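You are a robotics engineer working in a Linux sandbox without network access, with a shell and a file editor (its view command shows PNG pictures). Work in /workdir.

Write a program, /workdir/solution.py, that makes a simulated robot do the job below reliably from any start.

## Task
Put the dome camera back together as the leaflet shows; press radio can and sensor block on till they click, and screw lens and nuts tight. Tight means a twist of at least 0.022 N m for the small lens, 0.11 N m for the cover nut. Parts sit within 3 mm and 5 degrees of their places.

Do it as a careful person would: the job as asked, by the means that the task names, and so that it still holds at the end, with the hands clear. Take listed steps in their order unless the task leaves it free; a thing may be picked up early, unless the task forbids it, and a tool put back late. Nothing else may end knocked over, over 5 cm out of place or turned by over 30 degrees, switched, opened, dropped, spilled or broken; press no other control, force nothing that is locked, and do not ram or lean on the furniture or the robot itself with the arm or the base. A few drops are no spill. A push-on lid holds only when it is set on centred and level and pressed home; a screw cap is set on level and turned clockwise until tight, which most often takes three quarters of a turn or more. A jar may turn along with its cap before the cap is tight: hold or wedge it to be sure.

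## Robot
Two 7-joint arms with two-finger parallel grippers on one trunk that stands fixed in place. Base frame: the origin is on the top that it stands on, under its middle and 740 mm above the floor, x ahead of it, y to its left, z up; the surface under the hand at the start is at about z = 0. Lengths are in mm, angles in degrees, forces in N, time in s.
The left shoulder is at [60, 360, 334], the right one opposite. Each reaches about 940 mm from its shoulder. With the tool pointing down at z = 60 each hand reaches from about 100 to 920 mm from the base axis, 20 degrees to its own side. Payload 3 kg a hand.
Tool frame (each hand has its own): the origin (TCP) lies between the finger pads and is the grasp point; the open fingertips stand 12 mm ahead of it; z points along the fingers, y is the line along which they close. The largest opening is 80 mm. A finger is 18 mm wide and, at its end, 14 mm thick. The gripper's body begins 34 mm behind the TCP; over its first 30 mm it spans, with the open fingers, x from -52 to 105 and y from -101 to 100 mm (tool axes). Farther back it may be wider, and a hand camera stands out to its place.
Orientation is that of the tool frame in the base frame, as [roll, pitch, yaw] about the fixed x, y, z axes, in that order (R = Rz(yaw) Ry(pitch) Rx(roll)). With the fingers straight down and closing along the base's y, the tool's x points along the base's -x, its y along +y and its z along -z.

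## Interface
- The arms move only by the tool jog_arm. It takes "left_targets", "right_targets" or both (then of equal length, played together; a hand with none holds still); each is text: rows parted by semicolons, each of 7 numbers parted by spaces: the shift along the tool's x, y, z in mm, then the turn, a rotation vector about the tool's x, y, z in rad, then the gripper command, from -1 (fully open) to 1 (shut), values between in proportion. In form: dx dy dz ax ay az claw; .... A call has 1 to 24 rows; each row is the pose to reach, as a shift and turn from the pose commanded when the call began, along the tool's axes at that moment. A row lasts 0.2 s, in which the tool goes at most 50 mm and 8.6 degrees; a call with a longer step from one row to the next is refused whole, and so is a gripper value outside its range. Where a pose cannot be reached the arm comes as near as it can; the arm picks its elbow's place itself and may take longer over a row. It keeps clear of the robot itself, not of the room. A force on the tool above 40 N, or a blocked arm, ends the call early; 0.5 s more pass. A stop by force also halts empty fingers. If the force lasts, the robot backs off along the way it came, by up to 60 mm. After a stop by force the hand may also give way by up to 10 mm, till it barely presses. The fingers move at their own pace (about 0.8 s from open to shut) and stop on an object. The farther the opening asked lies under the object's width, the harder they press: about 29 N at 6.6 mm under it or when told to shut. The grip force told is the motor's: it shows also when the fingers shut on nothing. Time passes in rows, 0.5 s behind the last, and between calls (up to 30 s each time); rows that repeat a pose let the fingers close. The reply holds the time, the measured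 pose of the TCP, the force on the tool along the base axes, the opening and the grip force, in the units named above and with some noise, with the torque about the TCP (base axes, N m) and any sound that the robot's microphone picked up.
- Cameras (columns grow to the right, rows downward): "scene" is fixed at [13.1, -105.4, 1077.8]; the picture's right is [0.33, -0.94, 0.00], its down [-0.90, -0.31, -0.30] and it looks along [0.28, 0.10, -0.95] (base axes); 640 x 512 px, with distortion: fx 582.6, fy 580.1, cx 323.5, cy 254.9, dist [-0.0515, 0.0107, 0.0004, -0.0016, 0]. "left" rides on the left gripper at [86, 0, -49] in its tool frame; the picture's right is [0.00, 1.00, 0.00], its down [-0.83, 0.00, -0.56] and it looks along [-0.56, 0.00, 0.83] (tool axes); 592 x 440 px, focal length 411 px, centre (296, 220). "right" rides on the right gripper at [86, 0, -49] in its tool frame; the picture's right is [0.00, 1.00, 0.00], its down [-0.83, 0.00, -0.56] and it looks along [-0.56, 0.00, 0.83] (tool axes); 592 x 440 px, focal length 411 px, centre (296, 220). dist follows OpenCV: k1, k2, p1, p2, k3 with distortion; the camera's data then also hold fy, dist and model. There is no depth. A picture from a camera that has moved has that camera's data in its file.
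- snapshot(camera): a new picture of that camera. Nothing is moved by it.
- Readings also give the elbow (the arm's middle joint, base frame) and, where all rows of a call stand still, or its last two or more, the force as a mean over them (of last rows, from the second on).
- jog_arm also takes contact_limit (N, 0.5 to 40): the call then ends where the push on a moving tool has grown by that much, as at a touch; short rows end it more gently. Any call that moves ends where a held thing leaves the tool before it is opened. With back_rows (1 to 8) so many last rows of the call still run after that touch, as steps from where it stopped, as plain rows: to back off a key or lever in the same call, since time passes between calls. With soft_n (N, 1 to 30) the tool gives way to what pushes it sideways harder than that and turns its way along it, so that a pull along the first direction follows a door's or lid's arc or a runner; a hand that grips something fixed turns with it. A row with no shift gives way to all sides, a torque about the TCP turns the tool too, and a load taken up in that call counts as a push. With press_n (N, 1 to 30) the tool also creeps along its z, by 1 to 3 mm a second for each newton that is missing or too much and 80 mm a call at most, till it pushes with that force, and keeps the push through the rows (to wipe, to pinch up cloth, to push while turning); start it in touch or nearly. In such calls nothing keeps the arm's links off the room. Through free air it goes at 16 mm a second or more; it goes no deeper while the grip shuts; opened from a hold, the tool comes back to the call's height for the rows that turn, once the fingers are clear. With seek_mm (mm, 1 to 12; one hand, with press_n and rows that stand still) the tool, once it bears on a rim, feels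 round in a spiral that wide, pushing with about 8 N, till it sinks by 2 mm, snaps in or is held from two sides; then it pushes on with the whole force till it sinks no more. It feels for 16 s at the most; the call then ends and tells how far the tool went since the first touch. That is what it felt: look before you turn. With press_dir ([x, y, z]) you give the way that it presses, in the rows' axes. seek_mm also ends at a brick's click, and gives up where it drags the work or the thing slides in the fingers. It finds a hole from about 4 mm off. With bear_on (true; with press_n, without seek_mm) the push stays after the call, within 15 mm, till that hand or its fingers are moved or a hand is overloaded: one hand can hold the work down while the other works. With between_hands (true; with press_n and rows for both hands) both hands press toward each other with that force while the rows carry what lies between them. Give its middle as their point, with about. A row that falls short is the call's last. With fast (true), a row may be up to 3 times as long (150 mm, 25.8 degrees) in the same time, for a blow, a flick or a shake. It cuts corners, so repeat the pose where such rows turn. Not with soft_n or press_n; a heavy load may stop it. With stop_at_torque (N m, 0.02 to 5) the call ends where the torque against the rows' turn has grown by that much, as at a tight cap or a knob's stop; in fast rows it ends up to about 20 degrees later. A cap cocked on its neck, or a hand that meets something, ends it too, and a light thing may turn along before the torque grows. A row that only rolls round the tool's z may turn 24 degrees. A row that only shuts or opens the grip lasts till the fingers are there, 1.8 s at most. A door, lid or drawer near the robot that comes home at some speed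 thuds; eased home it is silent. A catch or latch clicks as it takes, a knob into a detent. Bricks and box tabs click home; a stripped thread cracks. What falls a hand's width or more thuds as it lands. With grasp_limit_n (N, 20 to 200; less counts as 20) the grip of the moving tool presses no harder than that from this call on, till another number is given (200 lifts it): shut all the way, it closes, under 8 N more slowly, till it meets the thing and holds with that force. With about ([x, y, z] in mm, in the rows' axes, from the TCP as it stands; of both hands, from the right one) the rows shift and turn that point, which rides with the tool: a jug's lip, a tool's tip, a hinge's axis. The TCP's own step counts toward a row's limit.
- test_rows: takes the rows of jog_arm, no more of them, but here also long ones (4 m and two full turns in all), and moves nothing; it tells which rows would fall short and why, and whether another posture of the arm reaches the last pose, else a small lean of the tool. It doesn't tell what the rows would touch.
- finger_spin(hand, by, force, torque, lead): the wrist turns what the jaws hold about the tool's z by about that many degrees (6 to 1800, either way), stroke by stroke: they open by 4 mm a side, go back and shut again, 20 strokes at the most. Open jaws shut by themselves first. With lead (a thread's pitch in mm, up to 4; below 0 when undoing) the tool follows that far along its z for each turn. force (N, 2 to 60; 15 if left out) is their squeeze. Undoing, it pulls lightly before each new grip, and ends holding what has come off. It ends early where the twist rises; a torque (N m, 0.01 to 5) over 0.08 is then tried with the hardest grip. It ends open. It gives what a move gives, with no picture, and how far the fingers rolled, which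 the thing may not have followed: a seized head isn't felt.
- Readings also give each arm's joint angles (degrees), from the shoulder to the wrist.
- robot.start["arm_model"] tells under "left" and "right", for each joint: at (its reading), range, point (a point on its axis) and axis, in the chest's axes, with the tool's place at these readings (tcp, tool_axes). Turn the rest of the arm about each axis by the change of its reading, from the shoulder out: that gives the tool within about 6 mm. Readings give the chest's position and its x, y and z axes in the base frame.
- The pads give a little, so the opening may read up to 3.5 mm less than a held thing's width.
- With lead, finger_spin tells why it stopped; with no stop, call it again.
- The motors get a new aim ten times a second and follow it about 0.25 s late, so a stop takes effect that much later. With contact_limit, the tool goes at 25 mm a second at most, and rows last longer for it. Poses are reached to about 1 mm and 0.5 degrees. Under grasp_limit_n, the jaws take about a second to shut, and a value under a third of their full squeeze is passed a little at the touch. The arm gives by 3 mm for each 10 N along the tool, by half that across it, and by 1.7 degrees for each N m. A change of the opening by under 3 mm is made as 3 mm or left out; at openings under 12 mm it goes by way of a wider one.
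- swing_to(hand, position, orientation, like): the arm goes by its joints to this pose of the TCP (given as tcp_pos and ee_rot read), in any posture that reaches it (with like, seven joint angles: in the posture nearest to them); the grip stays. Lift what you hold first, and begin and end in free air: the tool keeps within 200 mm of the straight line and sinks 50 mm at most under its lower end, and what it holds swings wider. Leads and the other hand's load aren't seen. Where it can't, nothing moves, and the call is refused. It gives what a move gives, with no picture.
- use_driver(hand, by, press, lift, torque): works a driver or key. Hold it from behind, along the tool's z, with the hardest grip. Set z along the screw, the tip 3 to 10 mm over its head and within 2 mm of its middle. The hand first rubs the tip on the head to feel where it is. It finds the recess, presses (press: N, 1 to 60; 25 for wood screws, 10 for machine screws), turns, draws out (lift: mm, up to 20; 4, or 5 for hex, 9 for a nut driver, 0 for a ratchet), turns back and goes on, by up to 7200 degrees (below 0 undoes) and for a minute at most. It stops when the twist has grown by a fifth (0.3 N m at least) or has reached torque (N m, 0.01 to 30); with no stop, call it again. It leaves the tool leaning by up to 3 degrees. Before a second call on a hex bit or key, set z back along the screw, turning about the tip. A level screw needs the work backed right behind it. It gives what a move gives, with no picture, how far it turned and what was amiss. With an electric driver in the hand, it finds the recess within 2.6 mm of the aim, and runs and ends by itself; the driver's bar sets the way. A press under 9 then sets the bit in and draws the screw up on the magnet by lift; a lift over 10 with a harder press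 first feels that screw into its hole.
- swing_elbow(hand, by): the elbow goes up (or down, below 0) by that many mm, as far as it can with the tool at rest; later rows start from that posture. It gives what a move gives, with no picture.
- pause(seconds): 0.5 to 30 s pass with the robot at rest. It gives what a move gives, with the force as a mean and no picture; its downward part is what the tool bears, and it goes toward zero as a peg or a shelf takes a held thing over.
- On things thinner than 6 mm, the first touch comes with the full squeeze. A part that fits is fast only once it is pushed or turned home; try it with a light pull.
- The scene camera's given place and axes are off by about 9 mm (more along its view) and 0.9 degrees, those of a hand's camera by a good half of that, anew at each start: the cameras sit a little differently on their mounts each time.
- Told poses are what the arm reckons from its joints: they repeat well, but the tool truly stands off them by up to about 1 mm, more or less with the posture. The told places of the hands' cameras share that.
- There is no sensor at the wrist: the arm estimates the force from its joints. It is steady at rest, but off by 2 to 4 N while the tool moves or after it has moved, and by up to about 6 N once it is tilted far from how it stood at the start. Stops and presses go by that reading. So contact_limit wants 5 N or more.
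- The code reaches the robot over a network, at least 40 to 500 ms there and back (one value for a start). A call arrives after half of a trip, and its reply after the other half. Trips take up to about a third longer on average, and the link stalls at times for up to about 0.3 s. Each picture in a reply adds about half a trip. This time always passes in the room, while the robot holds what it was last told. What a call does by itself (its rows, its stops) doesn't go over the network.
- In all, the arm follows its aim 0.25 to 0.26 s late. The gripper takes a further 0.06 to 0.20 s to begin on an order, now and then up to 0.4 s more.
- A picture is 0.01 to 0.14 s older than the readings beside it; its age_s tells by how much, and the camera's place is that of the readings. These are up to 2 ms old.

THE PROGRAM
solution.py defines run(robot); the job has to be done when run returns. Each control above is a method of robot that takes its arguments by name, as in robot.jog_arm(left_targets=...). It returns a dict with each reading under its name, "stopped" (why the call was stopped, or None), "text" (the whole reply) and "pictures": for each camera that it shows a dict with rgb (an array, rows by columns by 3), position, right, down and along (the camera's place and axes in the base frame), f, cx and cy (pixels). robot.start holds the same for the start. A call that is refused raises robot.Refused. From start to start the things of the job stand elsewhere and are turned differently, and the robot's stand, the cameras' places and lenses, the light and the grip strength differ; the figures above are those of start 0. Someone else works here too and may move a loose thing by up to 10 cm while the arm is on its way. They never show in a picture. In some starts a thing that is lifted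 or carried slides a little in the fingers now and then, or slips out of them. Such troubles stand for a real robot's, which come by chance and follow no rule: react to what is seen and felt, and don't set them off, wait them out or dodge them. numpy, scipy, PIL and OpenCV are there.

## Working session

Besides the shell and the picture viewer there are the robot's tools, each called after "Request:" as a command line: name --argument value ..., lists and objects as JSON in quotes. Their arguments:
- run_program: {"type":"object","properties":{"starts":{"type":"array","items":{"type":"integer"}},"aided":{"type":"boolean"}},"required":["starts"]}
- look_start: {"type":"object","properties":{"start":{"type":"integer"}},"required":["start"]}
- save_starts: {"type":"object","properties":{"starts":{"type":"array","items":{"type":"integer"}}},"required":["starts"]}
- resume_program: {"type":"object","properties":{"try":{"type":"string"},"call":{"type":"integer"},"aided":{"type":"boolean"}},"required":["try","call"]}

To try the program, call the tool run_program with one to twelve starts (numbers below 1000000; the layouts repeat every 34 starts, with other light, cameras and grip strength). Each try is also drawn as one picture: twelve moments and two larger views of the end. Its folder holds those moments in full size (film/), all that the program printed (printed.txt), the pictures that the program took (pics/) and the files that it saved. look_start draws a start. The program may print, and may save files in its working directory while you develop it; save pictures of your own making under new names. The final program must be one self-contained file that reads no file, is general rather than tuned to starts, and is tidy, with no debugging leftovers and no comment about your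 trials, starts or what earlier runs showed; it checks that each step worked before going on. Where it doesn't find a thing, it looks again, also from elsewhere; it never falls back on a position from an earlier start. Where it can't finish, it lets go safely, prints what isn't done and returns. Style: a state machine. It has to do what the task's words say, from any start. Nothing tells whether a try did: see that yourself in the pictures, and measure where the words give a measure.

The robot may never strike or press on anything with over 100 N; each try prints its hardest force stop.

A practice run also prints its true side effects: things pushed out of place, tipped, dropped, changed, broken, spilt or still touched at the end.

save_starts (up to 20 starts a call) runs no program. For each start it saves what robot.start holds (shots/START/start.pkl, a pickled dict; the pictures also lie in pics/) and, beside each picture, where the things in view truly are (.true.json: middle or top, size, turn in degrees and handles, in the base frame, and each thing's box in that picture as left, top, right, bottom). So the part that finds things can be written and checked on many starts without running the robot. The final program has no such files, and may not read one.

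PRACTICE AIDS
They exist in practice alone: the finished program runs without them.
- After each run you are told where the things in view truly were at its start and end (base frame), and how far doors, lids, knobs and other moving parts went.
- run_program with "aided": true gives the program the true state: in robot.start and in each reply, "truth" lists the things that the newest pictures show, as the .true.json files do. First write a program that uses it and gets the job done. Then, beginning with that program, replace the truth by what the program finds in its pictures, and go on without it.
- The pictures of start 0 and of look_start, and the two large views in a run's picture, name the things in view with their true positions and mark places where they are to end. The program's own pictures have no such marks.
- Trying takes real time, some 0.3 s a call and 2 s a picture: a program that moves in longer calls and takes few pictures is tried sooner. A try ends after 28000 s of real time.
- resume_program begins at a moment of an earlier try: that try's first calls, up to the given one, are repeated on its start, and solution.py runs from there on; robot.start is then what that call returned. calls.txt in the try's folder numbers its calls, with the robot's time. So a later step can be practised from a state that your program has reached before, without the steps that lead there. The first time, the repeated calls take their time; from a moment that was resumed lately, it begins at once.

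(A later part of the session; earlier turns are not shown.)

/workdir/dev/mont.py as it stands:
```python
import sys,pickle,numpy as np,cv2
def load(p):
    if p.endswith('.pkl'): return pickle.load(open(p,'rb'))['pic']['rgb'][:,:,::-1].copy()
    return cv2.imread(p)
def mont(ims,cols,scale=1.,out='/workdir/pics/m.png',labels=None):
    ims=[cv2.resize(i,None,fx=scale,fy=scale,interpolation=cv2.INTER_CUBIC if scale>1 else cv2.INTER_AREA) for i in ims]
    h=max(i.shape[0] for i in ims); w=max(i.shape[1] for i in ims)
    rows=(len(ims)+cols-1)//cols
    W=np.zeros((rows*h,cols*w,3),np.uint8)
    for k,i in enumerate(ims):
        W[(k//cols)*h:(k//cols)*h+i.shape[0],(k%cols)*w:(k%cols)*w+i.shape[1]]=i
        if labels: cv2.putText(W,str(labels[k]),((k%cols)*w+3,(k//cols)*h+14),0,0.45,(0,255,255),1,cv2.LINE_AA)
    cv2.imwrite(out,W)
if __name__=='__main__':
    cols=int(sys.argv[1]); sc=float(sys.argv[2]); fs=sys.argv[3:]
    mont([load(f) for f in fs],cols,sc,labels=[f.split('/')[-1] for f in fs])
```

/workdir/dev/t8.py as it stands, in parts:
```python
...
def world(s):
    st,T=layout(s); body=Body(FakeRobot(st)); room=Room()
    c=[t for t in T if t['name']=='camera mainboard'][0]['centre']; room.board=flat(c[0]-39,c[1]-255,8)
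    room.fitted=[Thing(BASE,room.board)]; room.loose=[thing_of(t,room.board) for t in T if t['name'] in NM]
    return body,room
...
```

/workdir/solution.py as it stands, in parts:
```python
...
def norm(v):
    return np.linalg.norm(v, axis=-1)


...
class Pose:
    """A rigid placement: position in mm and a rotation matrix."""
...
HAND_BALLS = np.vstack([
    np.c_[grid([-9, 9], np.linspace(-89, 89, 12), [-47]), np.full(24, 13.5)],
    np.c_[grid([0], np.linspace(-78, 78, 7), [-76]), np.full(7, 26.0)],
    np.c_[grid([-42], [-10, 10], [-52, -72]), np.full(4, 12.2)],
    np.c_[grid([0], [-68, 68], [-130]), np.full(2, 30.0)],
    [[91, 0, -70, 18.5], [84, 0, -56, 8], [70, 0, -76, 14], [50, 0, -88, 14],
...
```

```bash
cd /workdir; L=runs/035_start49/log.txt; n=$(grep -n "SETBACK the right hand was stopped: out of reach" $L | cut -d: -f1); sed -n "$((n-22)),$((n+22))p" $L | sed 's/ T\[[^]]*\]//' | cut -c1-330; echo ------; L=runs/035_start50/log.txt; grep -n -B6 -A3 "SETBACK" $L | sed 's/ T\[[^]]*\]//' | cut -c1-230
```

```text
  PIC v045
   sight dome base d [0.46 0.04] -0.1 sup 0.57 n742 at [299.16 -54.78   8.  ] y0.3 t0.0
   found [ 0.09 -0.34  0.  ] y-0.0 t0.0 0.76 [([265.0, -5.0, 24.0], 7.0, 0, [14.0, 34.0])]
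CHOOSE [brass spacer] real 718
INSPECT [brass spacer] real 718
   via [ 59.  27.   7. 115.  14.  45.   3.] from [ 55.   7.   4. 154.  -2.  18. -59.] to [61. 47.  9. 86. 28. 64. 52.]
  #244 396.8 swing r  p[277.6 181.2 114.9] r[168.4, -8.8, -128.0] F[-0.4, -2.4, 1.0] g79.8/0.0 
  #245 398.8 swing r  p[222.4 287.1  92.7] r[-179.6, -34.0, 179.7] F[0.3, -1.3, 0.8] g79.8/0.0 
  #246 399.8 pause r {'seconds': 0.5} p[222.6 287.   93. ] r[-179.8, -34.0, 179.9] F[0.4, -1.5, 0.9] g79.8/0.0 
  PIC v046
  identify brass spacer 1 [180.63 287.81  -0.  ] y-24.0 t0.0 1.42
  recognised True brass spacer [180.63 287.81  -0.  ] y-24.0 t0.0 1.42
  plan ('right', False, 195, np.float64(12.7), 110, array([181.12, 286.51,  24.45]), array([-0.21,  0.54, -0.82]), 43, array([415.9 ,  26.19,  32.45]), array([-0.29, -0.5 , -0.82]))
APPROACH [brass spacer] real 735
   via [49. 37. 21. 96. 15. 35.  5.] from [61. 47. 10. 86. 27. 64. 53.] to [ 40.  43.  38. 121.   0.  -2. -47.]
  #248 411.4 swing r  p[313.  322.7 178.2] r[155.3, 7.2, -133.3] F[-1.2, -0.3, 1.2] g79.8/0.0 
  !! swing_to it found no way there; nothing moved
  #249 412.8 swing r  p[257.8 307.2 118.3] r[163.5, 22.7, -104.3] F[1.0, 0.6, 0.9] g79.8/0.0 
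  !! swing_to it found no way there; nothing moved
  #250 414.0 swing r  p[221.1 297.7 101.3] r[170.6, 29.7, -87.6] F[1.0, -0.2, 1.3] g79.8/0.0 
  !! swing_to it found no way there; nothing moved
  #251 415.2 jog_a r  p[190.1 289.3  95.8] r[177.4, 33.9, -73.6] F[0.8, 0.1, 1.4] g79.8/0.1 {'right hand out of reach, approached as far as the arm can': "row 3 (row 3: the arm would meet the robot's body; short by 10.0 mm and 4.0 degrees)"}
  SETBACK the right hand was stopped: out of reach
RECOVER [brass spacer] real 749
CHOOSE [brass spacer] real 749
INSPECT [brass spacer] real 749
   via [50. 37. 21. 99.  5. 35. -2.] from [ 40.  43.  37. 119.  -4.  -0. -40.] to [61. 54. 12. 73. 18. 75. 47.]
  #252 417.2 swing r  p[290.1 308.8 155.7] r[163.8, 9.8, -117.9] F[0.2, -0.1, -0.4] g79.8/0.2 
  #253 419.1 swing r  p[221.8 298.1  92.6] r[-179.9, -33.8, -165.1] F[-0.5, -1.4, 1.1] g79.8/0.0 
  #254 420.2 pause r {'seconds': 0.5} p[221.9 298.3  92.9] r[179.9, -33.8, -164.9] F[-0.4, -1.4, 1.3] g79.8/0.0 
  PIC v047
  identify brass spacer 1 [180.35 287.74  -0.  ] y0.0 t0.0 1.42
  recognised True brass spacer [180.35 287.74  -0.  ] y0.0 t0.0 1.42
  plan ('right', False, 193, np.float64(12.7), 115, array([180.62, 287.59,  24.53]), array([-0.43,  0.25, -0.87]), 42, array([415.36,  25.25,  32.53]), array([-0.25, -0.43, -0.87]))
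APPROACH [brass spacer] real 767
   via [52. 47. 22. 84. 13. 61.  0.] from [60. 54. 13. 74. 17. 75. 47.] to [ 38.  45.  40. 108.   5.  30. -87.]
  #256 432.3 swing r  p[234.1 309.5 123.8] r[153.4, -11.8, -115.5] F[-0.4, 0.1, 0.2] g79.8/0.1 
  #257 434.1 swing r  p[236.5 299.7 122.1] r[156.6, 15.7, -76.8] F[0.2, -0.8, 1.1] g79.8/0.0 
  #258 435.8 swing r  p[179.1 287.2  93.2] r[-179.8, 29.9, -30.0] F[-0.3, 0.1, 1.6] g79.8/0.0 
  #259 436.9 pause r {'seconds': 0.5} p[179.3 287.2  93.2] r[-180.0, 29.9, -30.2] F[-0.2, 0.1, 1.9] g79.8/0.0 
  PIC v048
  recognised True brass spacer [179.93 287.37   0.  ] y0.0 t0.0 1.04
  plan ('right', False, 155, np.float64(12.7), 97, array([180.19, 287.22,  24.53]), array([-0.43,  0.25, -0.87]), 22, array([415.36,  25.25,  32.53]), array([-0.25, -0.43, -0.87]))
PICK [brass spacer] real 792
  #261 445.0 jog_a r  p[180.6 287.1  94.4] r[180.0, 29.9, -29.7] F[-0.1, -1.1, 1.6] g22.4/0.1 
------
1185-  #769 1435.6 swing l  p[265.3  -5.4 120.2] r[180.0, 0.1, 179.8] F[-0.7, 0.0, -0.6] g18.5/29.2 {'head pan, tilt': [-10.4, 67.3]}
1186-ALIGN [cover nut] real 2839
1187-  #770 1436.8 jog_a l  p[265.1  -5.7  95. ] r[-179.9, 0.1, 179.7] F[-0.6, 0.5, -0.5] g18.5/28.9 {'head pan, tilt': [-10.4, 67.3]}
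1188-  #771 1438.0 pause l {'seconds': 0.5} p[265.   -5.7  95.1] r[-179.9, 0.1, 179.7] F[-0.6, 0.3, -0.4] g18.5/28.8 {'head pan, tilt': [-10.4, 67.3]}
1189-  PIC v109
1190-   held False d [0. 0. 0.] sup 0.26 n72
1191:  SETBACK the cover nut does not sit in the fingers as it should
1192-RECOVER [cover nut] real 2843
1193-  #773 1439.7 jog_a l  p[264.8  -5.5 121.5] r[-179.9, 0.1, 179.7] F[-0.7, 0.3, 0.5] g18.5/29.6 {'head pan, tilt': [-10.4, 67.3]}
1194-CARRY [cover nut] real 2844
1195-  #774 1440.7 swing l  p[264.9  -5.5 120.4] r[-179.9, 0.1, 179.7] F[-0.8, 1.4, -0.4] g18.5/28.8 {'head pan, tilt': [-10.4, 67.3]}
1196-ALIGN [cover nut] real 2846
1197-  #775 1441.8 jog_a l  p[264.9  -5.6  95.2] r[-179.9, 0.1, 179.7] F[-0.8, 0.4, 0.7] g18.5/28.5 {'head pan, tilt': [-10.4, 67.3]}
1198-  #776 1443.1 pause l {'seconds': 0.5} p[264.9  -5.5  95.4] r[-179.9, 0.1, 179.7] F[-0.8, 0.4, 0.6] g18.5/29.2 {'head pan, tilt': [-10.4, 67.3]}
1199-  PIC v110
1200-   held False d [0. 0. 0.] sup 0.28 n72
1201:  SETBACK the cover nut does not sit in the fingers as it should
1202-RECOVER [cover nut] real 2850
1203-  #778 1444.7 jog_a l  p[265.3  -5.7 120.3] r[180.0, 0.1, 179.7] F[-0.4, 0.4, 0.8] g18.5/28.9 {'head pan, tilt': [-10.4, 67.3]}
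1204-STAGE [cover nut] real 2852
```

```bash
cd /workdir; L=runs/035_start87/log.txt; n=$(grep -n "^CHOOSE \[cover nut" $L | sed -n 3p | cut -d: -f1); tail -n +$n $L | grep -n "recognised True\|^  plan\|SETBACK\|^PICK" | cut -c1-260 | head -50; n2=$(grep -n "SETBACK the fingers met" $L | cut -d: -f1); sed -n "$((n2-32)),$((n2+75))p" $L | grep -v "via \|  loose" | sed 's/ T\[[^]]*\]//' | cut -c1-280
```

```text
270:  recognised True cover nut [ 177.75 -342.62    9.79] y-93.0 t90.0 0.56
271:  plan ('left', False, 859, np.float64(26.0), 225, array([ 175.25, -341.16,   23.47]), array([-0.77,  0.12, -0.62]), 143, array([441.28,   3.92,  32.04]), array([-0.  , -0.77, -0.64]))
277:  recognised True cover nut [ 177.73 -342.61    9.79] y-93.2 t90.0 0.48
278:  plan ('left', False, 841, np.float64(26.0), 207, array([ 175.23, -341.15,   23.47]), array([-0.77,  0.12, -0.62]), 143, array([441.28,   3.92,  32.04]), array([-0.  , -0.77, -0.64]))
279:PICK [cover nut] real 3905
283:  SETBACK the fingers met something beside the cover nut
298:  recognised True cover nut [ 177.61 -342.49    9.65] y-70.9 t90.0 0.64
299:  plan ('left', False, 1039, np.float64(21.7), 304, array([ 172.06, -343.66,   23.79]), array([-0.64, -0.46, -0.62]), 138, array([439.78,   0.3 ,  32.98]), array([-0.  , -0.78, -0.63]))
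305:  recognised True cover nut [ 177.62 -342.66    9.65] y-70.8 t90.0 0.6
306:  plan ('left', False, 1017, np.float64(22.1), 287, array([ 177.41, -341.14,   23.44]), array([-0.74, -0.28, -0.62]), 130, array([440.07,   6.78,  32.44]), array([-0.  , -0.78, -0.63]))
307:PICK [cover nut] real 3987
313:  SETBACK the left hand was stopped: out of reach
324:  recognised True cover nut [ 177.58 -342.5     9.59] y-72.5 t90.0 0.62
325:  plan ('left', False, 1076, np.float64(19.7), 366, array([ 185.81, -342.42,   17.04]), array([-0.52,  0.  , -0.86]), 125, array([440.78,  15.42,  25.04]), array([-0.  , -0.52, -0.86]))
331:  recognised True cover nut [ 177.6  -342.62    9.58] y-73.0 t90.0 0.64
332:  plan ('left', False, 1056, np.float64(19.8), 350, array([ 185.83, -342.48,   17.03]), array([-0.52,  0.  , -0.86]), 120, array([440.77,  15.42,  25.04]), array([-0.  , -0.52, -0.86]))
333:PICK [cover nut] real 4059
340:  SETBACK the fingers did not close on the cover nut
354:  recognised True cover nut [ 160.74 -349.96    9.8 ] y-139.5 t90.0 0.58
355:  plan None
357:  SETBACK no grasp fits the cover nut
366:  recognised True cover nut [ 160.53 -349.86    9.8 ] y-140.6 t90.0 0.6
367:  plan None
369:  SETBACK no grasp fits the cover nut
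378:  recognised True cover nut [ 160.12 -349.75    9.72] y-146.8 t90.0 0.64
379:  plan None
381:  SETBACK no grasp fits the cover nut
437:  recognised True cover nut [ 167.55 -341.98    9.8 ] y-124.5 t90.0 0.61
438:  plan ('left', False, 1148, np.float64(20.1), 430, array([ 167.54, -334.13,   22.98]), array([-0.64, -0.46, -0.62]), 141, array([439.4 ,   6.98,  32.2 ]), array([-0.  , -0.78, -0.63]))
544:  SETBACK the cover nut is not in sight
779:  recognised True cover nut [ 160.64 -340.44    9.54] y-22.8 t90.0 0.62
780:  plan None
782:  SETBACK no grasp fits the cover nut
791:  recognised True cover nut [ 160.59 -349.87    9.79] y-141.0 t90.0 0.67
792:  plan None
794:  SETBACK no grasp fits the cover nut
897:  recognised True cover nut [ 160.55 -349.8     9.61] y-120.4 t90.0 0.63
898:  plan None
900:  SETBACK no grasp fits the cover nut
  #970 1807.6 swing l  p[ 197.2 -213.   109.6] r[-179.9, 12.0, 89.8] F[-1.2, -0.4, 2.3] g79.9/0.1 
  #971 1808.8 pause l {'seconds': 0.5} p[ 197.4 -213.2  109.7] r[-179.8, 12.0, 90.0] F[-1.2, -0.4, 2.5] g79.9/0.0 
  PIC v151
  identify cover nut 2 [ 200.58 -250.08    9.44] y179.6 t48.1 0.19
  recognised False cover nut [ 200.58 -250.08    9.44] y179.6 t48.1 0.19
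SEARCH [cover nut] real 3828
  #973 1812.8 jog_a l  p[ 197.5 -213.2  115.2] r[-179.8, 12.0, 90.1] F[-1.2, -0.9, 1.7] g79.9/0.0 
  #974 1816.3 swing l  p[276.6 206.9 840.1] r[-179.9, 34.9, 145.1] F[-2.0, 0.8, -1.6] g79.9/0.1 
  #975 1819.3 swing r  p[ 230.4 -209.5  249.6] r[-180.0, -34.0, -149.9] F[0.2, 0.5, -1.1] g80.0/0.1 
  #976 1820.5 pause r {'seconds': 0.5} p[ 230.5 -209.5  249.7] r[-180.0, -34.0, -149.9] F[0.1, 0.5, -1.2] g80.0/0.2 
  PIC v152
CHOOSE [cover nut] real 3841
INSPECT [cover nut] real 3841
  #978 1824.0 swing r  p[ 259.6 -338.4  184.6] r[-179.9, -48.1, 179.9] F[1.3, 2.5, -0.8] g80.0/0.1 
  #979 1825.2 pause r {'seconds': 0.5} p[ 259.7 -338.2  184.7] r[-179.9, -48.0, 179.9] F[1.4, 2.5, -0.9] g80.0/0.0 
  PIC v153
  identify cover nut 1 [ 177.73 -342.6     9.78] y-123.9 t90.0 0.58
  identify cover nut 1 [ 177.75 -342.62    9.79] y-93.0 t90.0 0.56
  recognised True cover nut [ 177.75 -342.62    9.79] y-93.0 t90.0 0.56
  plan ('left', False, 859, np.float64(26.0), 225, array([ 175.25, -341.16,   23.47]), array([-0.77,  0.12, -0.62]), 143, array([441.28,   3.92,  32.04]), array([-0.  , -0.77, -0.64]))
APPROACH [cover nut] real 3864
  #981 1844.4 swing r  p[ 277.4 -209.   840.2] r[-179.8, 34.9, -144.9] F[-0.3, -0.3, 1.7] g80.0/0.2 
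  #982 1849.2 swing l  p[ 231.9 -336.1  122.4] r[-158.8, -47.9, 143.7] F[0.1, 1.7, 5.7] g79.9/0.0 
  #983 1850.4 pause l {'seconds': 0.5} p[ 231.8 -336.1  122.2] r[-158.8, -47.9, 143.7] F[0.3, 1.7, 5.8] g79.9/0.0 
  PIC v154
  recognised True cover nut [ 177.73 -342.61    9.79] y-93.2 t90.0 0.48
  plan ('left', False, 841, np.float64(26.0), 207, array([ 175.23, -341.15,   23.47]), array([-0.77,  0.12, -0.62]), 143, array([441.28,   3.92,  32.04]), array([-0.  , -0.77, -0.64]))
PICK [cover nut] real 3905
  #985 1864.5 jog_a l  p[ 231.8 -336.1  122.2] r[-158.8, -47.9, 143.7] F[0.4, 1.6, 5.9] g36.1/0.1 
  #986 1866.3 jog_a l  p[ 187.9 -339.9   46.2] r[-158.8, -48.2, 143.5] F[1.2, 0.7, 4.8] g36.1/0.0 
  #987 1867.4 jog_a l {'contact_limit': 6.0} p[ 187.2 -339.8   44.8] r[-158.9, -48.1, 143.6] F[0.7, 0.2, 6.2] g36.1/0.0 {'left hand out of reach, approached as far as the arm can': "row 2 (row 2: the arm would meet the robot's body; short by 6.0 mm and 0.0 degrees)"}
  SETBACK the fingers met something beside the cover nut
RECOVER [cover nut] real 3920
  #988 1869.6 jog_a l  p[ 187.2 -339.7   44.8] r[-158.9, -48.1, 143.6] F[0.8, 0.1, 6.3] g36.1/0.0 
  #989 1871.2 jog_a l  p[ 187.8 -340.3   56.1] r[-158.9, -48.1, 143.6] F[2.4, 0.6, 5.6] g36.1/0.0 
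  #990 1872.3 jog_a l  p[ 187.6 -339.7  122. ] r[-159.0, -48.1, 143.7] F[2.1, 0.4, 6.4] g36.1/0.0 
  #991 1873.6 jog_a l  p[ 187.4 -339.7  122.3] r[-158.9, -48.1, 143.6] F[0.9, -0.3, 6.7] g79.6/0.1 
CHOOSE [cover nut] real 3927
INSPECT [cover nut] real 3927
  #992 1874.9 jog_a l  p[ 187.4 -339.8  127.3] r[-158.9, -48.1, 143.6] F[0.6, -0.6, 5.3] g79.6/0.0 
  #993 1878.7 swing l  p[277.6 208.1 839.9] r[-179.7, 35.1, 145.2] F[-0.2, -1.0, -0.6] g79.6/0.0 
  #994 1881.7 swing r  p[ 259.5 -342.9  184.4] r[179.9, -47.9, -179.9] F[1.3, 2.0, 0.5] g80.0/0.0 
  #995 1882.9 pause r {'seconds': 0.5} p[ 259.7 -342.7  184.6] r[179.9, -47.9, -179.8] F[1.2, 1.9, 0.7] g80.0/0.1 
  PIC v155
  identify cover nut 1 [ 177.59 -342.48    9.59] y-73.0 t90.0 0.66
  identify cover nut 1 [ 177.61 -342.49    9.65] y-70.9 t90.0 0.64
  recognised True cover nut [ 177.61 -342.49    9.65] y-70.9 t90.0 0.64
  plan ('left', False, 1039, np.float64(21.7), 304, array([ 172.06, -343.66,   23.79]), array([-0.64, -0.46, -0.62]), 138, array([439.78,   0.3 ,  32.98]), array([-0.  , -0.78, -0.63]))
APPROACH [cover nut] real 3954
  #997 1900.9 swing r  p[ 277.  -209.1  840.3] r[179.9, 34.9, -145.1] F[0.7, 0.8, 2.1] g80.0/0.0 
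  #998 1904.7 swing l  p[ 273.8 -272.6  121.1] r[161.1, -49.5, -120.5] F[1.8, 2.2, 3.5] g79.6/0.0 
  #999 1905.9 pause l {'seconds': 0.5} p[ 273.8 -272.5  121. ] r[161.1, -49.5, -120.6] F[1.7, 2.2, 3.5] g79.6/0.1 
  PIC v156
  recognised True cover nut [ 177.62 -342.66    9.65] y-70.8 t90.0 0.6
  plan ('left', False, 1017, np.float64(22.1), 287, array([ 177.41, -341.14,   23.44]), array([-0.74, -0.28, -0.62]), 130, array([440.07,   6.78,  32.44]), array([-0.  , -0.78, -0.63]))
PICK [cover nut] real 3987
  #1001 1914.7 jog_a l  p[ 273.9 -272.3  124.7] r[161.1, -49.4, -120.6] F[0.9, 0.4, 3.6] g79.6/0.0 
  !! swing_to it found no way there; nothing moved
  #1002 1916.0 swing l  p[ 235.2 -321.1  124.7] r[161.1, -50.0, -128.2] F[1.5, 0.0, 4.8] g79.6/0.0 
  !! swing_to it found no way there; nothing moved
  #1003 1917.3 jog_a l  p[ 195.7 -352.9  121.9] r[161.8, -49.2, -134.8] F[1.8, 1.5, 6.0] g79.6/0.2 {'left hand out of reach, approached as far as the arm can': "row 2 (row 2: the arm would meet the robot's body; short by 10.0 mm and 1.0 degrees)"}
  SETBACK the left hand was stopped: out of reach
RECOVER [cover nut] real 3999
  #1004 1918.2 jog_a l  p[ 195.6 -352.6  124.9] r[161.8, -49.3, -134.7] F[-0.4, 0.3, 4.5] g79.6/0.1 
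CHOOSE [cover nut] real 4000
INSPECT [cover nut] real 4000
  #1005 1922.5 swing l  p[277.1 207.6 839.2] r[-179.9, 34.9, 145.0] F[-1.1, -0.1, -0.8] g79.6/0.1 
  #1006 1925.5 swing r  p[ 259.4 -343.1  184.2] r[180.0, -48.1, -179.9] F[1.1, 2.7, 1.1] g80.0/0.1 
  #1007 1926.7 pause r {'seconds': 0.5} p[ 259.8 -343.   184.5] r[180.0, -48.0, -179.8] F[1.2, 2.9, 1.1] g80.0/0.0 
  PIC v157
  identify cover nut 1 [ 177.68 -342.49    9.75] y-65.7 t90.0 0.59
  identify cover nut 1 [ 177.58 -342.5     9.59] y-72.5 t90.0 0.62
  recognised True cover nut [ 177.58 -342.5     9.59] y-72.5 t90.0 0.62
  plan ('left', False, 1076, np.float64(19.7), 366, array([ 185.81, -342.42,   17.04]), array([-0.52,  0.  , -0.86]), 125, array([440.78,  15.42,  25.04]), array([-0.  , -0.52, -0.86]))
APPROACH [cover nut] real 4026
  #1009 1944.5 swing r  p[ 277.6 -209.   839.8] r[179.9, 35.1, -144.9] F[-1.3, 1.3, 0.7] g80.0/0.0 
  #1010 1948.2 swing l  p[ 246.1 -343.5  115.9] r[-180.0, 30.8, 0.1] F[1.3, -0.3, 4.3] g79.6/0.0 
  #1011 1949.4 pause l {'seconds': 0.5} p[ 246.2 -343.4  115.8] r[-180.0, 30.8, 0.2] F[1.3, 0.4, 4.5] g79.6/0.1 
  PIC v158
  recognised True cover nut [ 177.6  -342.62    9.58] y-73.0 t90.0 0.64
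  plan ('left', False, 1056, np.float64(19.8), 350, array([ 185.83, -342.48,   17.03]), array([-0.52,  0.  , -0.86]), 120, array([440.77,  15.42,  25.04]), array([-0.  , -0.52, -0.86]))
PICK [cover nut] real 4059
  #1013 1961.1 jog_a l  p[ 245.2 -342.6  115.7] r[-179.9, 31.2, -0.1] F[0.2, 0.2, 4.0] g30.2/0.0 
  #1014 1963.0 jog_a l  p[ 199.2 -342.4   39.4] r[-179.9, 31.2, -0.1] F[-0.2, 0.8, 4.0] g30.2/0.0 
  #1015 1964.7 jog_a l {'contact_limit': 6.0} p[ 188.5 -342.5   22.3] r[179.9, 30.7, -0.2] F[1.0, -0.7, 4.2] g30.2/0.1 
  #1016 1966.0 jog_a l {'contact_limit': 6.0} p[ 185.9 -342.1   17.5] r[180.0, 31.2, 0.3] F[0.5, -0.1, 6.0] g30.1/0.1 
  #1017 1967.2 pause l {'seconds': 0.5} p[ 185.9 -342.1   17.4] r[180.0, 31.2, 0.4] F[1.8, -0.6, 4.2] g30.2/0.1 
  #1018 1968.4 jog_a l {'grasp_limit_n': 200} p[ 185.9 -342.    17.3] r[180.0, 31.2, 0.4] F[1.7, -0.6, 3.1] g0.0/29.8 
  SETBACK the fingers did not close on the cover nut
RECOVER [cover nut] real 4094
  #1019 1970.0 jog_a l  p[ 185.9 -342.1   17.3] r[180.0, 31.2, 0.4] F[1.7, -0.6, 3.3] g8.0/0.0 
  #1020 1971.4 jog_a l  p[ 186.5 -342.1   28.5] r[180.0, 31.2, 0.4] F[0.7, -0.6, 4.6] g8.0/0.1 
  #1021 1972.7 jog_a l  p[ 185.9 -342.   115.9] r[-179.9, 31.1, 0.4] F[0.7, -0.5, 3.5] g8.0/0.1 
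  #1022 1974.1 jog_a l  p[ 185.9 -342.3  116. ] r[180.0, 31.2, 0.4] F[0.9, -0.3, 4.0] g79.7/0.0 
CHOOSE [cover nut] real 4099
INSPECT [cover nut] real 4099
  #1023 1978.1 swing l  p[277.5 208.  839.6] r[180.0, 34.7, 145.1] F[-0.6, -0.9, -2.7] g79.7/0.1 
  #1024 1981.1 swing r  p[ 258.7 -342.9  184.5] r[-179.8, -48.0, 179.8] F[0.4, 1.3, -0.2] g80.0/0.1 
  #1025 1982.2 pause r {'seconds': 0.5} p[ 259.  -343.3  185. ] r[-179.8, -48.0, 179.8] F[1.0, 1.3, -0.4] g80.0/0.0 
  PIC v159
  identify cover nut 1 [ 160.74 -349.97    9.8 ] y-139.6 t90.0 0.57
  identify cover nut 1 [ 160.74 -349.96    9.8 ] y-139.5 t90.0 0.58
  recognised True cover nut [ 160.74 -349.96    9.8 ] y-139.5 t90.0 0.58
  plan None
UNBLOCK [cover nut] real 4119
  SETBACK no grasp fits the cover nut
RECOVER [cover nut] real 4119
```

```bash
cd /workdir; L=runs/035_start50/log.txt; sed -n 1135,1185p $L | sed 's/ T\[[^]]*\]//; s/{.head pan.*//' | cut -c1-230; sed -n 1204,1250p $L | sed 's/ T\[[^]]*\]//; s/{.head pan.*//' | cut -c1-230; sed -n '30,60p' dev/vis.py
```

```text
  #737 1345.4 jog_a l {'grasp_limit_n': 20} p[360.8 -55.5  77.7] r[-180.0, 0.0, -66.0] F[-0.8, 1.2, 1.3] g18.5/15.6 
  #738 1351.8 jog_a l {'grasp_limit_n': 20} p[360.9 -55.7  77.8] r[-179.7, -0.2, -65.8] F[-1.5, 1.3, 0.6] g19.0/17.2 
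  #739 1356.3 jog_a l {'grasp_limit_n': 20} p[361.1 -55.8  77.3] r[-179.9, -0.1, 103.8] F[-0.2, 1.0, 0.8] g18.9/17.4 
TIGHTEN [cover nut] real 2616
  #740 1358.0 jog_a l {'grasp_limit_n': 200} p[361.1 -55.8  77.3] r[-179.9, -0.1, 103.9] F[-0.3, 0.6, 0.8] g24.9/0.1 
  #741 1359.4 jog_a l  p[360.9 -55.9  77.6] r[179.9, 0.0, 44.2] F[-0.3, 0.2, 1.1] g24.9/0.1 
  #742 1366.8 finge l {'by': 90, 'force': 60, 'torque': 0.16, 'lead': 0.8} p[360.7 -55.3  77.2] r[-179.8, -0.2, -45.5] F[-0.7, 0.3, -0.1] g29.3/0.1 
     TEXT head pan, tilt: [-10.4, 67.3] | fingers rolled: 90.0 | strokes: 2
  #743 1368.3 jog_a l {'grasp_limit_n': 200} p[360.3 -55.6  77.1] r[-179.8, -0.2, -45.5] F[-0.7, 0.2, -0.2] g25.2/0.0 
  #744 1369.9 jog_a l  p[360.6 -55.9  77.4] r[179.6, 0.1, 45.5] F[-1.4, 1.0, 1.8] g25.2/0.1 
  #745 1383.0 finge l {'by': 90, 'force': 60, 'torque': 0.16, 'lead': 0.8} p[360.3 -55.9  77. ] r[179.9, 0.1, 24.6] F[-0.2, 0.1, 0.4] g30.2/0.2 {'stopped': 'the twist at the wrist rose to the torque asked for', 'head pan, tilt': [
     TEXT head pan, tilt: [-10.4, 67.3] | fingers rolled: 18.0 | strokes: 2 | stopped: the twist at the wrist rose to the torque asked for
  #746 1395.6 finge l {'by': 90, 'force': 60, 'torque': 0.16, 'lead': 0.8} p[360.2 -55.9  76.8] r[179.9, 0.1, 20.5] F[-0.9, 0.8, 0.5] g29.3/0.1 {'stopped': 'the twist at the wrist rose to the torque asked for', 'head pan, tilt': [
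     TEXT head pan, tilt: [-10.4, 67.3] | fingers rolled: 2.0 | strokes: 2 | stopped: the twist at the wrist rose to the torque asked for
RELEASE [cover nut] real 2792
  #747 1396.6 jog_a l  p[360.1 -55.9  76.8] r[179.9, 0.1, 20.5] F[-0.8, 0.8, 0.5] g29.3/0.0 
  #748 1398.0 jog_a l  p[360.5 -55.8  88.7] r[179.9, 0.1, 20.5] F[-1.5, 0.7, 0.6] g29.3/0.1 
  #749 1399.0 jog_a l  p[360.5 -55.4 114.4] r[179.9, 0.1, 20.5] F[-0.9, 0.3, -0.6] g29.3/0.1 
  #750 1400.3 jog_a l  p[360.4 -55.7 114.1] r[179.9, 0.1, 20.5] F[-1.0, 0.4, -0.5] g79.9/0.0 
VERIFY [cover nut] real 2798
  #751 1401.6 pause l {'seconds': 0.5} p[360.4 -55.7 114.2] r[179.9, 0.1, 20.5] F[-0.9, 0.4, -0.3] g79.9/0.1 
  PIC v106
   sight dome cover d [ 0.6  -0.27] -0.0 sup 0.65 n521 at [300.31 -55.51  21.89] y-0.4 t0.0
   found [-0.13 -0.41 -0.  ] y0.0 t0.0 0.33 [([362.0, -55.0, 63.0], -52.0, 0, [56.0, 70.0])]
CHOOSE [cover nut] real 2801
INSPECT [cover nut] real 2801
  #753 1406.7 swing l  p[275.9 207.3 839.9] r[180.0, 34.9, 145.2] F[-1.0, 0.3, 1.7] g79.9/0.0 
  #754 1409.5 swing r  p[ 198.1 -106.5  197.9] r[-179.8, -33.8, -120.0] F[-0.7, 0.8, -0.1] g79.9/0.0 
  #755 1410.8 pause r {'seconds': 0.5} p[ 198.1 -106.5  197.8] r[-179.9, -33.8, -120.1] F[-0.6, 0.5, 0.3] g79.9/0.1 
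  PIC v107
  identify cover nut 1 [ 177.28 -142.53   -0.  ] y0.0 t0.0 1.25
  recognised True cover nut [ 177.28 -142.53   -0.  ] y0.0 t0.0 1.25
  plan ('left', True, 48, 19.8, 27, array([ 177.28, -142.53,   16.5 ]), array([ 0.,  0., -1.]), 13, array([265.63,  -5.29,  72.59]), array([ 0.,  0., -1.]))
APPROACH [cover nut] real 2813
  #757 1416.5 swing r  p[ 275.2 -209.1  839.5] r[180.0, 35.1, -144.9] F[-0.2, -0.1, -0.5] g79.9/0.1 
  #758 1419.5 swing l  p[ 176.6 -143.8  113.6] r[180.0, 0.0, -179.8] F[0.2, 0.5, -0.3] g79.9/0.0 
  #759 1420.8 pause l {'seconds': 0.5} p[ 176.8 -143.9  113.9] r[180.0, 0.0, -179.8] F[0.2, 0.5, -0.2] g79.9/0.1 
  PIC v108
  recognised True cover nut [ 177.62 -142.68    0.  ] y0.0 t0.0 0.54
  plan ('left', True, 26, 19.8, 20, array([ 177.62, -142.68,   16.5 ]), array([ 0.,  0., -1.]), 3, array([265.63,  -5.29,  72.59]), array([ 0.,  0., -1.]))
PICK [cover nut] real 2822
  #761 1423.8 jog_a l  p[ 177.  -142.2  114.9] r[-180.0, 0.0, 179.6] F[0.0, -0.5, 0.7] g29.5/0.0 
  #762 1425.6 jog_a l  p[ 177.8 -142.4   42.1] r[-180.0, 0.0, -179.9] F[-1.2, 0.2, 0.8] g29.5/0.0 
  #763 1427.2 jog_a l {'contact_limit': 6.0} p[ 178.  -143.    22.2] r[-180.0, 0.0, -179.9] F[-1.3, 0.9, 0.9] g29.5/0.0 
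  #764 1428.6 jog_a l {'contact_limit': 6.0} p[ 177.3 -142.2   16.6] r[-180.0, 0.0, -179.9] F[-0.4, -0.2, 0.9] g29.5/0.1 
  #765 1429.9 pause l {'seconds': 0.5} p[ 177.3 -142.3   16.8] r[-180.0, 0.0, -179.9] F[-0.3, -0.1, 0.9] g29.5/0.1 
  #766 1431.1 jog_a l {'grasp_limit_n': 200} p[ 177.3 -142.3   16.9] r[-180.0, 0.0, -179.9] F[-0.4, -0.1, 1.0] g18.5/28.8 
  #767 1432.5 jog_a l  p[ 177.3 -142.3   26.2] r[-180.0, 0.0, -179.9] F[-1.0, -0.2, 0.0] g18.5/29.4 
  #768 1434.1 jog_a l  p[ 176.8 -142.1  120.9] r[-180.0, 0.0, -179.9] F[-0.2, -0.1, -0.2] g18.5/28.3 
CARRY [cover nut] real 2836
  #769 1435.6 swing l  p[265.3  -5.4 120.2] r[180.0, 0.1, 179.8] F[-0.7, 0.0, -0.6] g18.5/29.2 
STAGE [cover nut] real 2852
CARRY [cover nut] real 2853
  #779 1447.1 swing l  p[438.2   0.5 120.8] r[180.0, 0.1, -179.9] F[-1.0, 1.6, -0.8] g18.5/28.8 
SET_DOWN [cover nut] real 2857
  #780 1448.3 pause l {'seconds': 0.5} p[438.1   0.1 120.6] r[180.0, 0.1, -179.9] F[-1.6, 1.1, -0.8] g18.5/29.0 
  PIC v111
   bare True
  #782 1450.6 jog_a l  p[438.4  -0.4  39.1] r[180.0, 0.1, -179.9] F[-0.5, 0.4, 0.5] g18.5/28.7 
  #783 1452.8 jog_a l {'contact_limit': 5} p[438.6   0.   25.2] r[180.0, 0.1, -179.9] F[0.0, -0.3, 0.5] g18.5/28.6 {'stopped': "stopped in row 6 (left hand): the force on the tool changed by as much as was asked; the commanded pos
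  #784 1454.2 jog_a l  p[439.    1.   24.9] r[180.0, 0.1, 179.6] F[-0.7, 0.7, 0.7] g32.5/0.1 
  #785 1455.6 jog_a l  p[438.4   0.9  37. ] r[180.0, 0.1, 179.6] F[-0.4, 0.1, 0.1] g32.5/0.1 
  #786 1456.8 jog_a l  p[438.6   1.  113.7] r[180.0, 0.1, 179.6] F[-0.6, 0.6, -0.1] g32.5/0.0 
  #787 1458.4 jog_a l  p[438.9   0.8 113.5] r[-180.0, -0.3, 179.9] F[-1.4, 0.7, -0.2] g79.9/0.0 
INSPECT [cover nut] real 2878
   via [ 46.  22.  -1. 119.  -2.  49.  13.] from [ 43.  17.   0. 133.   0.  30.  43.] to [ 49.  29.  -3. 110.  -4.  62. -12.]
  #788 1460.1 swing l  p[456.6 -25.8 134.9] r[175.8, -9.3, 146.8] F[-1.0, 1.2, 0.5] g79.9/0.0 
  #789 1461.6 swing l  p[450.7 -21.5 109.3] r[-180.0, -22.3, 119.8] F[-0.6, 0.7, 0.9] g79.9/0.0 
  #790 1462.9 pause l {'seconds': 0.5} p[450.5 -21.7 109.5] r[180.0, -22.2, 120.0] F[-0.4, 0.5, 0.7] g79.9/0.0 
  PIC v112
  identify cover nut 1 [445.84  -1.94   7.96] y-10.0 t14.4 1.42
  #792 1466.5 jog_a l  p[450.6 -21.6 116.1] r[180.0, -22.2, 120.0] F[-1.1, 0.3, -0.3] g79.9/0.0 
   via [ 45.  20.  -0. 122.  -2.  46.  20.] from [ 47.  28.  -1. 110.  -6.  63. -11.] to [ 44.  17.   0. 134.  -0.  29.  44.]
  #793 1468.3 swing l  p[452.1 -24.9 137.3] r[176.0, -6.2, 153.1] F[-0.8, 1.3, -0.2] g79.9/0.1 
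  #794 1469.8 swing l  p[430.7  -0.2 110.4] r[-180.0, -0.1, -179.9] F[-0.2, 0.1, 0.7] g79.9/0.2 
  #795 1471.1 pause l {'seconds': 0.5} p[430.8  -0.4 110.6] r[179.9, -0.2, 179.9] F[-0.1, 0.2, 0.7] g79.9/0.0 
  PIC v113
  identify cover nut 2 [443.84   0.84   8.  ] y-0.0 t0.0 0.96
  recognised True cover nut [443.84   0.84   8.  ] y-0.0 t0.0 0.96
  plan ('left', True, 8, 19.8, 2, array([443.84,   0.84,  24.5 ]), array([ 0.,  0., -1.]), 3, array([265.63,  -5.29,  72.59]), array([ 0.,  0., -1.]))
APPROACH [cover nut] real 2899
  #797 1475.7 jog_a l  p[431.8  -1.5 114.6] r[179.9, -0.2, 179.9] F[-0.8, 0.4, 0.1] g79.9/0.1 
  #798 1476.7 swing l  p[443.4   0.2 114.5] r[180.0, -0.2, 179.9] F[-0.3, 1.1, 0.0] g79.9/0.1 
  #799 1478.0 pause l {'seconds': 0.5} p[443.2   0.3 114.4] r[179.9, -0.2, 179.9] F[-0.3, 1.0, -0.1] g79.9/0.1 
  PIC v114
  recognised True cover nut [443.89   0.92   8.  ] y-0.0 t0.0 0.73
  plan ('left', True, 9, 19.8, 2, array([443.89,   0.92,  24.5 ]), array([ 0.,  0., -1.]), 3, array([265.63,  -5.29,  72.59]), array([ 0.,  0., -1.]))
PICK [cover nut] real 2907
  #801 1480.4 jog_a l  p[443.3   1.6 114. ] r[180.0, 0.1, 179.9] F[0.5, 0.4, 0.2] g30.0/0.0 
  #802 1482.2 jog_a l  p[444.   -0.2  50.8] r[180.0, 0.1, 180.0] F[-0.5, 0.5, 0.6] g30.0/0.0 
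  #803 1484.0 jog_a l {'contact_limit': 6.0} p[444.7   1.4  29.9] r[180.0, 0.1, 179.9] F[-0.1, 0.2, 0.7] g30.0/0.2 
  #804 1485.3 jog_a l {'contact_limit': 6.0} p[443.3   0.7  25.2] r[180.0, 0.2, -179.5] F[-0.6, -0.5, 0.5] g30.0/0.1 
  #805 1486.6 pause l {'seconds': 0.5} p[443.2   0.7  25. ] r[180.0, 0.2, -179.6] F[-0.7, -0.6, 0.4] g30.0/0.0 
  #806 1487.9 jog_a l {'grasp_limit_n': 200} p[443.2   0.7  25.1] r[180.0, 0.2, -179.6] F[-0.7, -0.4, 0.4] g18.5/29.2 
  #807 1489.3 jog_a l  p[442.8   1.   34.8] r[180.0, 0.1, -179.6] F[-1.2, 0.9, 0.4] g18.5/29.1 
  #808 1490.9 jog_a l  p[442.9   1.4 121.2] r[-180.0, -0.2, -179.5] F[-1.0, 0.2, 0.2] g18.5/29.0 
CARRY [cover nut] real 2933
  #809 1492.6 swing l  p[264.6  -5.8 119.8] r[-179.9, 0.0, 179.6] F[-1.1, -0.8, -0.2] g18.5/29.2 
            def rows(p): return np.vstack([r for pc in make(**p) for r in pc.edges(eye,step)])
            r0=rows(par); ok=v.shows(poses[k](r0[:,:3]))&~hidden_by(make(**par),r0[:,:3],eye)
            ic=v.camera.inv()*poses[k]; s,al,ac=v.edge_frames(r0[ok],ic); o,c=v.match(s,al,ac,r0[ok,6],reach)
            J=np.zeros((ok.sum(),n+6*len(views)+6))
            for i,name in enumerate(free):
                r1=rows({**par,name:par[name]+1e-5})
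                if len(r1)==len(r0): J[:,i]=dot(v.pixels(ic(r1[ok,:3]))-s,ac)/1e-5
            for i in range(6):
                J[:,n+6*k+i]=J[:,-6+i]=dot(v.project(poses[k].nudged(1e-5*np.eye(6)[i])(r0[ok,:3]))-s,ac)/1e-5
            Js.append(J);O.append(o);W.append(edge_weight(c))
        J=np.vstack(Js);o=np.concatenate(O);w=np.concatenate(W)
        pr=np.diag(1/np.r_[np.full(n,1.5),np.tile([.15,.15,.15,.0005,.0005,.0005],len(views)),extra if extra is not None else [3,3,1e-4,1e-6,1e-6,.05]]**2); st=np.zeros(J.shape[1])
        for sc in (reach,reach/2,reach/3,reach/4):
            t=w/(1+((o-J@st)/sc)**2)**2; st=np.linalg.solve((J.T*t)@J+pr,(J.T*t)@o)
        for i,name in enumerate(free): par[name]+=st[i]
        poses=[p.nudged(st[n+6*k:n+6*k+6]+st[-6:]) for k,p in enumerate(poses)]
    print('support',np.mean(w*(np.abs(o-J@st)<1)).round(2),{k:round(float(x),2) for k,x in par.items()})
    return par,poses
KINDS=tuple(dict.fromkeys(s.kind for s in STEPS)); KN={k.name:k for k in (BASE,*KINDS)}
def th(t): return t and Thing(KN[t[0]],Pose(t[1],t[2]),t[3])
def loadv(f):
    d=pickle.load(open(f,'rb')); v=View(d['pic'],Pose(*d['tool']),Pose(*d['mount']),d['gap'],d['cast']); v.d=d
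    v.held=th(d['held']); v.thing=th(d['thing']); v.room=Room(); v.room.board=Pose(d['board']); v.room.fitted=[th(t) for t in d['fitted']]; v.room.loose=[th(t) for t in d['loose']]
    return v
def ps(P): return '%s y%.1f t%.1f' % (P.p.round(2), P.yaw, P.tilt)
```

```bash
cd /workdir/dev; ls *.py | tr '\n' ' '; cat ../runs/033_start18/printed.txt | head -40; sed -n '/^UNTIL/,$p' ../runs/033_start18/solution.py; cat > t60.py <<'EOF'
from t8 import *
body,room=world(19)
def P(p,r): return Pose(p,Rotation.from_euler('xyz',r,degrees=True).as_matrix())
for p,r in (([187.2,-339.8,44.8],[-158.9,-48.1,143.6]),([184.2,-340.1,39.6],[-158.9,-48.1,143.6]),([175.2,-341.2,23.5],[-158.9,-48.1,143.6]),([195.7,-352.9,121.9],[161.8,-49.2,-134.8]),([187.4,-339.7,122.3],[-158.9,-48.1,143.6]),([185.9,-342.1,17.4],[180,31.2,.4])):
    pose=P(p,r); c=pose(HAND_BALLS[:,:3]); d=norm(c[:,:2]-(60,-360))-HAND_BALLS[:,3]; o=np.argsort(d)[:3]
    print(p,[(HAND_BALLS[i].round(),d[i].round(1),c[i].round()) for i in o])
EOF
python3 t60.py; grep -n "^98[5-7] \|^100[2-3] " ../runs/035_start87/calls.txt | cut -c1-300
```

```text
arm0.py build.py e1.py e2.py e3.py e4.py e5.py e6.py e7.py ed.py g1.py g2.py g3.py g4.py g5.py g6.py geo.py lib0.py lib1.py lib2.py lib3.py lib4.py mont.py p1.py p2.py p_col.py p_jit.py p_low.py p_rows.py p_self.py p_via.py spy.py t1.py t10.py t11.py t12.py t13.py t14.py t15.py t16.py t17.py t18.py t19.py t2.py t20.py t21.py t22.py t23.py t24.py t25.py t26.py t27.py t28.py t29.py t3.py t30.py t31.py t32.py t33.py t34.py t35.py t36.py t37.py t38.py t39.py t4.py t40.py t41.py t42.py t43.py t44.py t45.py t46.py t47.py t48.py t49.py t5.py t50.py t51.py t52.py t53.py t54.py t55.py t56.py t57.py t58.py t59.py t6.py t60.py t61.py t62.py t63.py t7.py t8.py t9.py vis.py [ 29. -29.  12.  76.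  41. 108. -16.] [ 1.  0. -0. -0. -1. -0.  0.] span 41.0 dev 63.0 t 1.8
[ 35. -38.  10. 116.  25.  73.  -5.] [ 0.  0.  0. -0. -0.  0.  0.] span 40.0 dev 18.0 t 1.9
[  8. -33.   1. 106. -35.  87.   0.] [-1. -0.  1.  0.  1. -0. -0.] span 60.0 dev 59.0 t 2.3
[ 13. -19.  35.  34. -85.  90. -13.] [-4. -1. -2.  1.  6. -2.  0.] span 73.0 dev 110.0 t 2.8
[ 37. -55. -58. 120.   5.  58. -20.] [-10.  11.   2.  -1.  16.   3. -11.] span 91.0 dev 105.0 t 3.4
[ 18. -64.  -3. 118.   2.  80.  18.] [-1.  0.  0.  0.  1. -0. -1.] span 52.0 dev 44.0 t 2.2
[ 42. -39. -29. 137. -23. 121. -32.] [ 0. -0. -0. -0.  0.  0. -0.] span 49.0 dev 51.0 t 2.0
[ 43. -45. -44. 106.   2. 103. -29.] [-2.  1.  0.  0.  1.  0. -1.] span 31.0 dev 29.0 t 1.6
[ -8. -41. -16. 122.  34.  46.   8.] [ 0. -0. -0.  0. -0. -0.  0.] span 58.0 dev 34.0 t 2.2
[ 51. -51. -28. 138.  11. 122. -10.] [-2.  1.  1.  0.  0.  0. -2.] span 76.0 dev 107.0 t 2.6
[-17. -47. -16. 138.   9.  46. -36.] [ 0.  0. -0. -0. -0.  0.  0.] span 76.0 dev 98.0 t 2.7
[ 42. -31. -22. 115.  20. 109.  26.] [ 1. -0. -0.  0. -0. -0.  1.] span 63.0 dev 72.0 t 2.4
[  26.  -47.   -9.  147. -101.   91.    1.] [-0.  0.  0.  0.  0.  0.  0.] span 121.0 dev 106.0 t 3.7
[-16. -38. -23. 141.  -6. 115.  37.] [-1.  0.  1.  0.  0. -0. -1.] span 95.0 dev 96.0 t 3.0
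[ 30. -63. -53. 168.  -5.  74.   4.] [-2.  2.  2. -0.  2. -0. -2.] span 46.0 dev 31.0 t 2.0
[ 15. -28.   1. 115. -32. 109. -31.] [ 0. -0. -0. -0.  0.  0.  0.] span 52.0 dev 76.0 t 2.3
[ 37. -15. -53.  41.  28. 171. -30.] [-0. -0.  0.  0. -0. -0.  0.] span 74.0 dev 36.0 t 2.9
[-11. -33. -29. 100. -16. 111. -12.] [-1.  0.  1.  0.  0. -0. -0.] span 60.0 dev 46.0 t 2.4
[ 27. -49. -30. 105. -43.  95. -34.] [-2.  1.  0.  0.  1. -1. -1.] span 39.0 dev 6.0 t 1.9
[ -7. -16.  -2. 113.  23.  82.  -7.] [ 1.  0. -0. -0. -0.  0.  0.] span 65.0 dev 37.0 t 2.3
[ 31. -39. -41. 140. -27.  63. -27.] [ 0. -0. -0.  0. -0. -0. -0.] span 49.0 dev 31.0 t 2.0
[ 10. -12. -41. 120. -96.  95.  27.] [-3.  1.  2. -0.  1. -1.  0.] span 70.0 dev 63.0 t 2.4
UNTIL=99
SETBACKS=MOST_SETBACKS

def run(robot):
    _N['model'] = robot.start['arm_model']; J = _N['job'] = Job(robot); J.wake(); P = J.pilot
    hand = J.body.hands[0]; J.room.board = flat(300, -5, 8); J.room.fitted = [Thing(BASE, J.room.board)]
    P.swing(J.body.hands[1], PARKED)
    rng = np.random.default_rng(1); n = 0
    while n < 22:
        q = vec(20, -45, 0, 115, 0, 95, 0) + rng.normal(size=7) * vec(25, 20, 35, 30, 45, 30, 30)
        if hand.arm.slack(q) < 6: continue
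        L = P.leeway(hand, np.linspace(hand.q, q, 30), outfit(80), J.body.hands[1].q).min(0)
        if (L < (130, 130, 130, 60, 10)).any(): continue
        n += 1; a = hand.q; t = J.body.reading['clock']
        T = hand.arm.frames(np.linspace(a, q, 21))[2]; dev = norm(np.cross(T - T[0], unit(T[-1] - T[0]))).max()
        try: hand.swing(q); print(q.round(), (hand.q - q).round(), 'span', np.abs(q - a).max().round(), 'dev', dev.round(), 't', round(J.body.reading['clock'] - t, 1))
        except Setback as e: print(q.round(), 'dev', dev.round(), str(e)[:80])
[187.2, -339.8, 44.8] [(array([ 91.,   0., -70.,  18.]), np.float64(122.2), array([ 192., -312.,  156.])), (array([ 84.,   0., -56.,   8.]), np.float64(125.7), array([ 185., -313.,  142.])), (array([  9., -73., -47.,  14.]), np.float64(129.0), array([ 194., -408.,   98.]))]
[184.2, -340.1, 39.6] [(array([ 91.,   0., -70.,  18.]), np.float64(119.3), array([ 189., -313.,  151.])), (array([ 84.,   0., -56.,   8.]), np.float64(122.8), array([ 182., -314.,  137.])), (array([  9., -73., -47.,  14.]), np.float64(126.3), array([ 191., -409.,   93.]))]
[175.2, -341.2, 23.5] [(array([ 91.,   0., -70.,  18.]), np.float64(110.5), array([ 180., -314.,  135.])), (array([ 84.,   0., -56.,   8.]), np.float64(114.0), array([ 173., -315.,  121.])), (array([  9., -73., -47.,  14.]), np.float64(118.3), array([ 182., -410.,   77.]))]
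[195.7, -352.9, 121.9] [(array([ 91.,   0., -70.,  18.]), np.float64(127.0), array([ 205., -375.,  234.])), (array([ 84.,   0., -56.,   8.]), np.float64(130.7), array([ 198., -376.,  220.])), (array([  9.,  73., -47.,  14.]), np.float64(136.9), array([ 189., -282.,  173.]))]
[187.4, -339.7, 122.3] [(array([ 91.,   0., -70.,  18.]), np.float64(122.4), array([ 193., -312.,  234.])), (array([ 84.,   0., -56.,   8.]), np.float64(125.9), array([ 186., -313.,  220.])), (array([  9., -73., -47.,  14.]), np.float64(129.1), array([ 194., -408.,  176.]))]
[185.9, -342.1, 17.4] [(array([-42.,  10., -52.,  12.]), np.float64(105.0), array([ 177., -352.,   84.])), (array([-42., -10., -52.,  12.]), np.float64(107.9), array([ 177., -332.,   84.])), (array([-42.,  10., -72.,  12.]), np.float64(115.4), array([ 187., -352.,  101.]))]
985:985 1864.5 s jog_arm
986:986 1866.3 s jog_arm
987:987 1867.4 s jog_arm
1002:1002 1916.0 s swing_to
1003:1003 1917.3 s jog_arm
```

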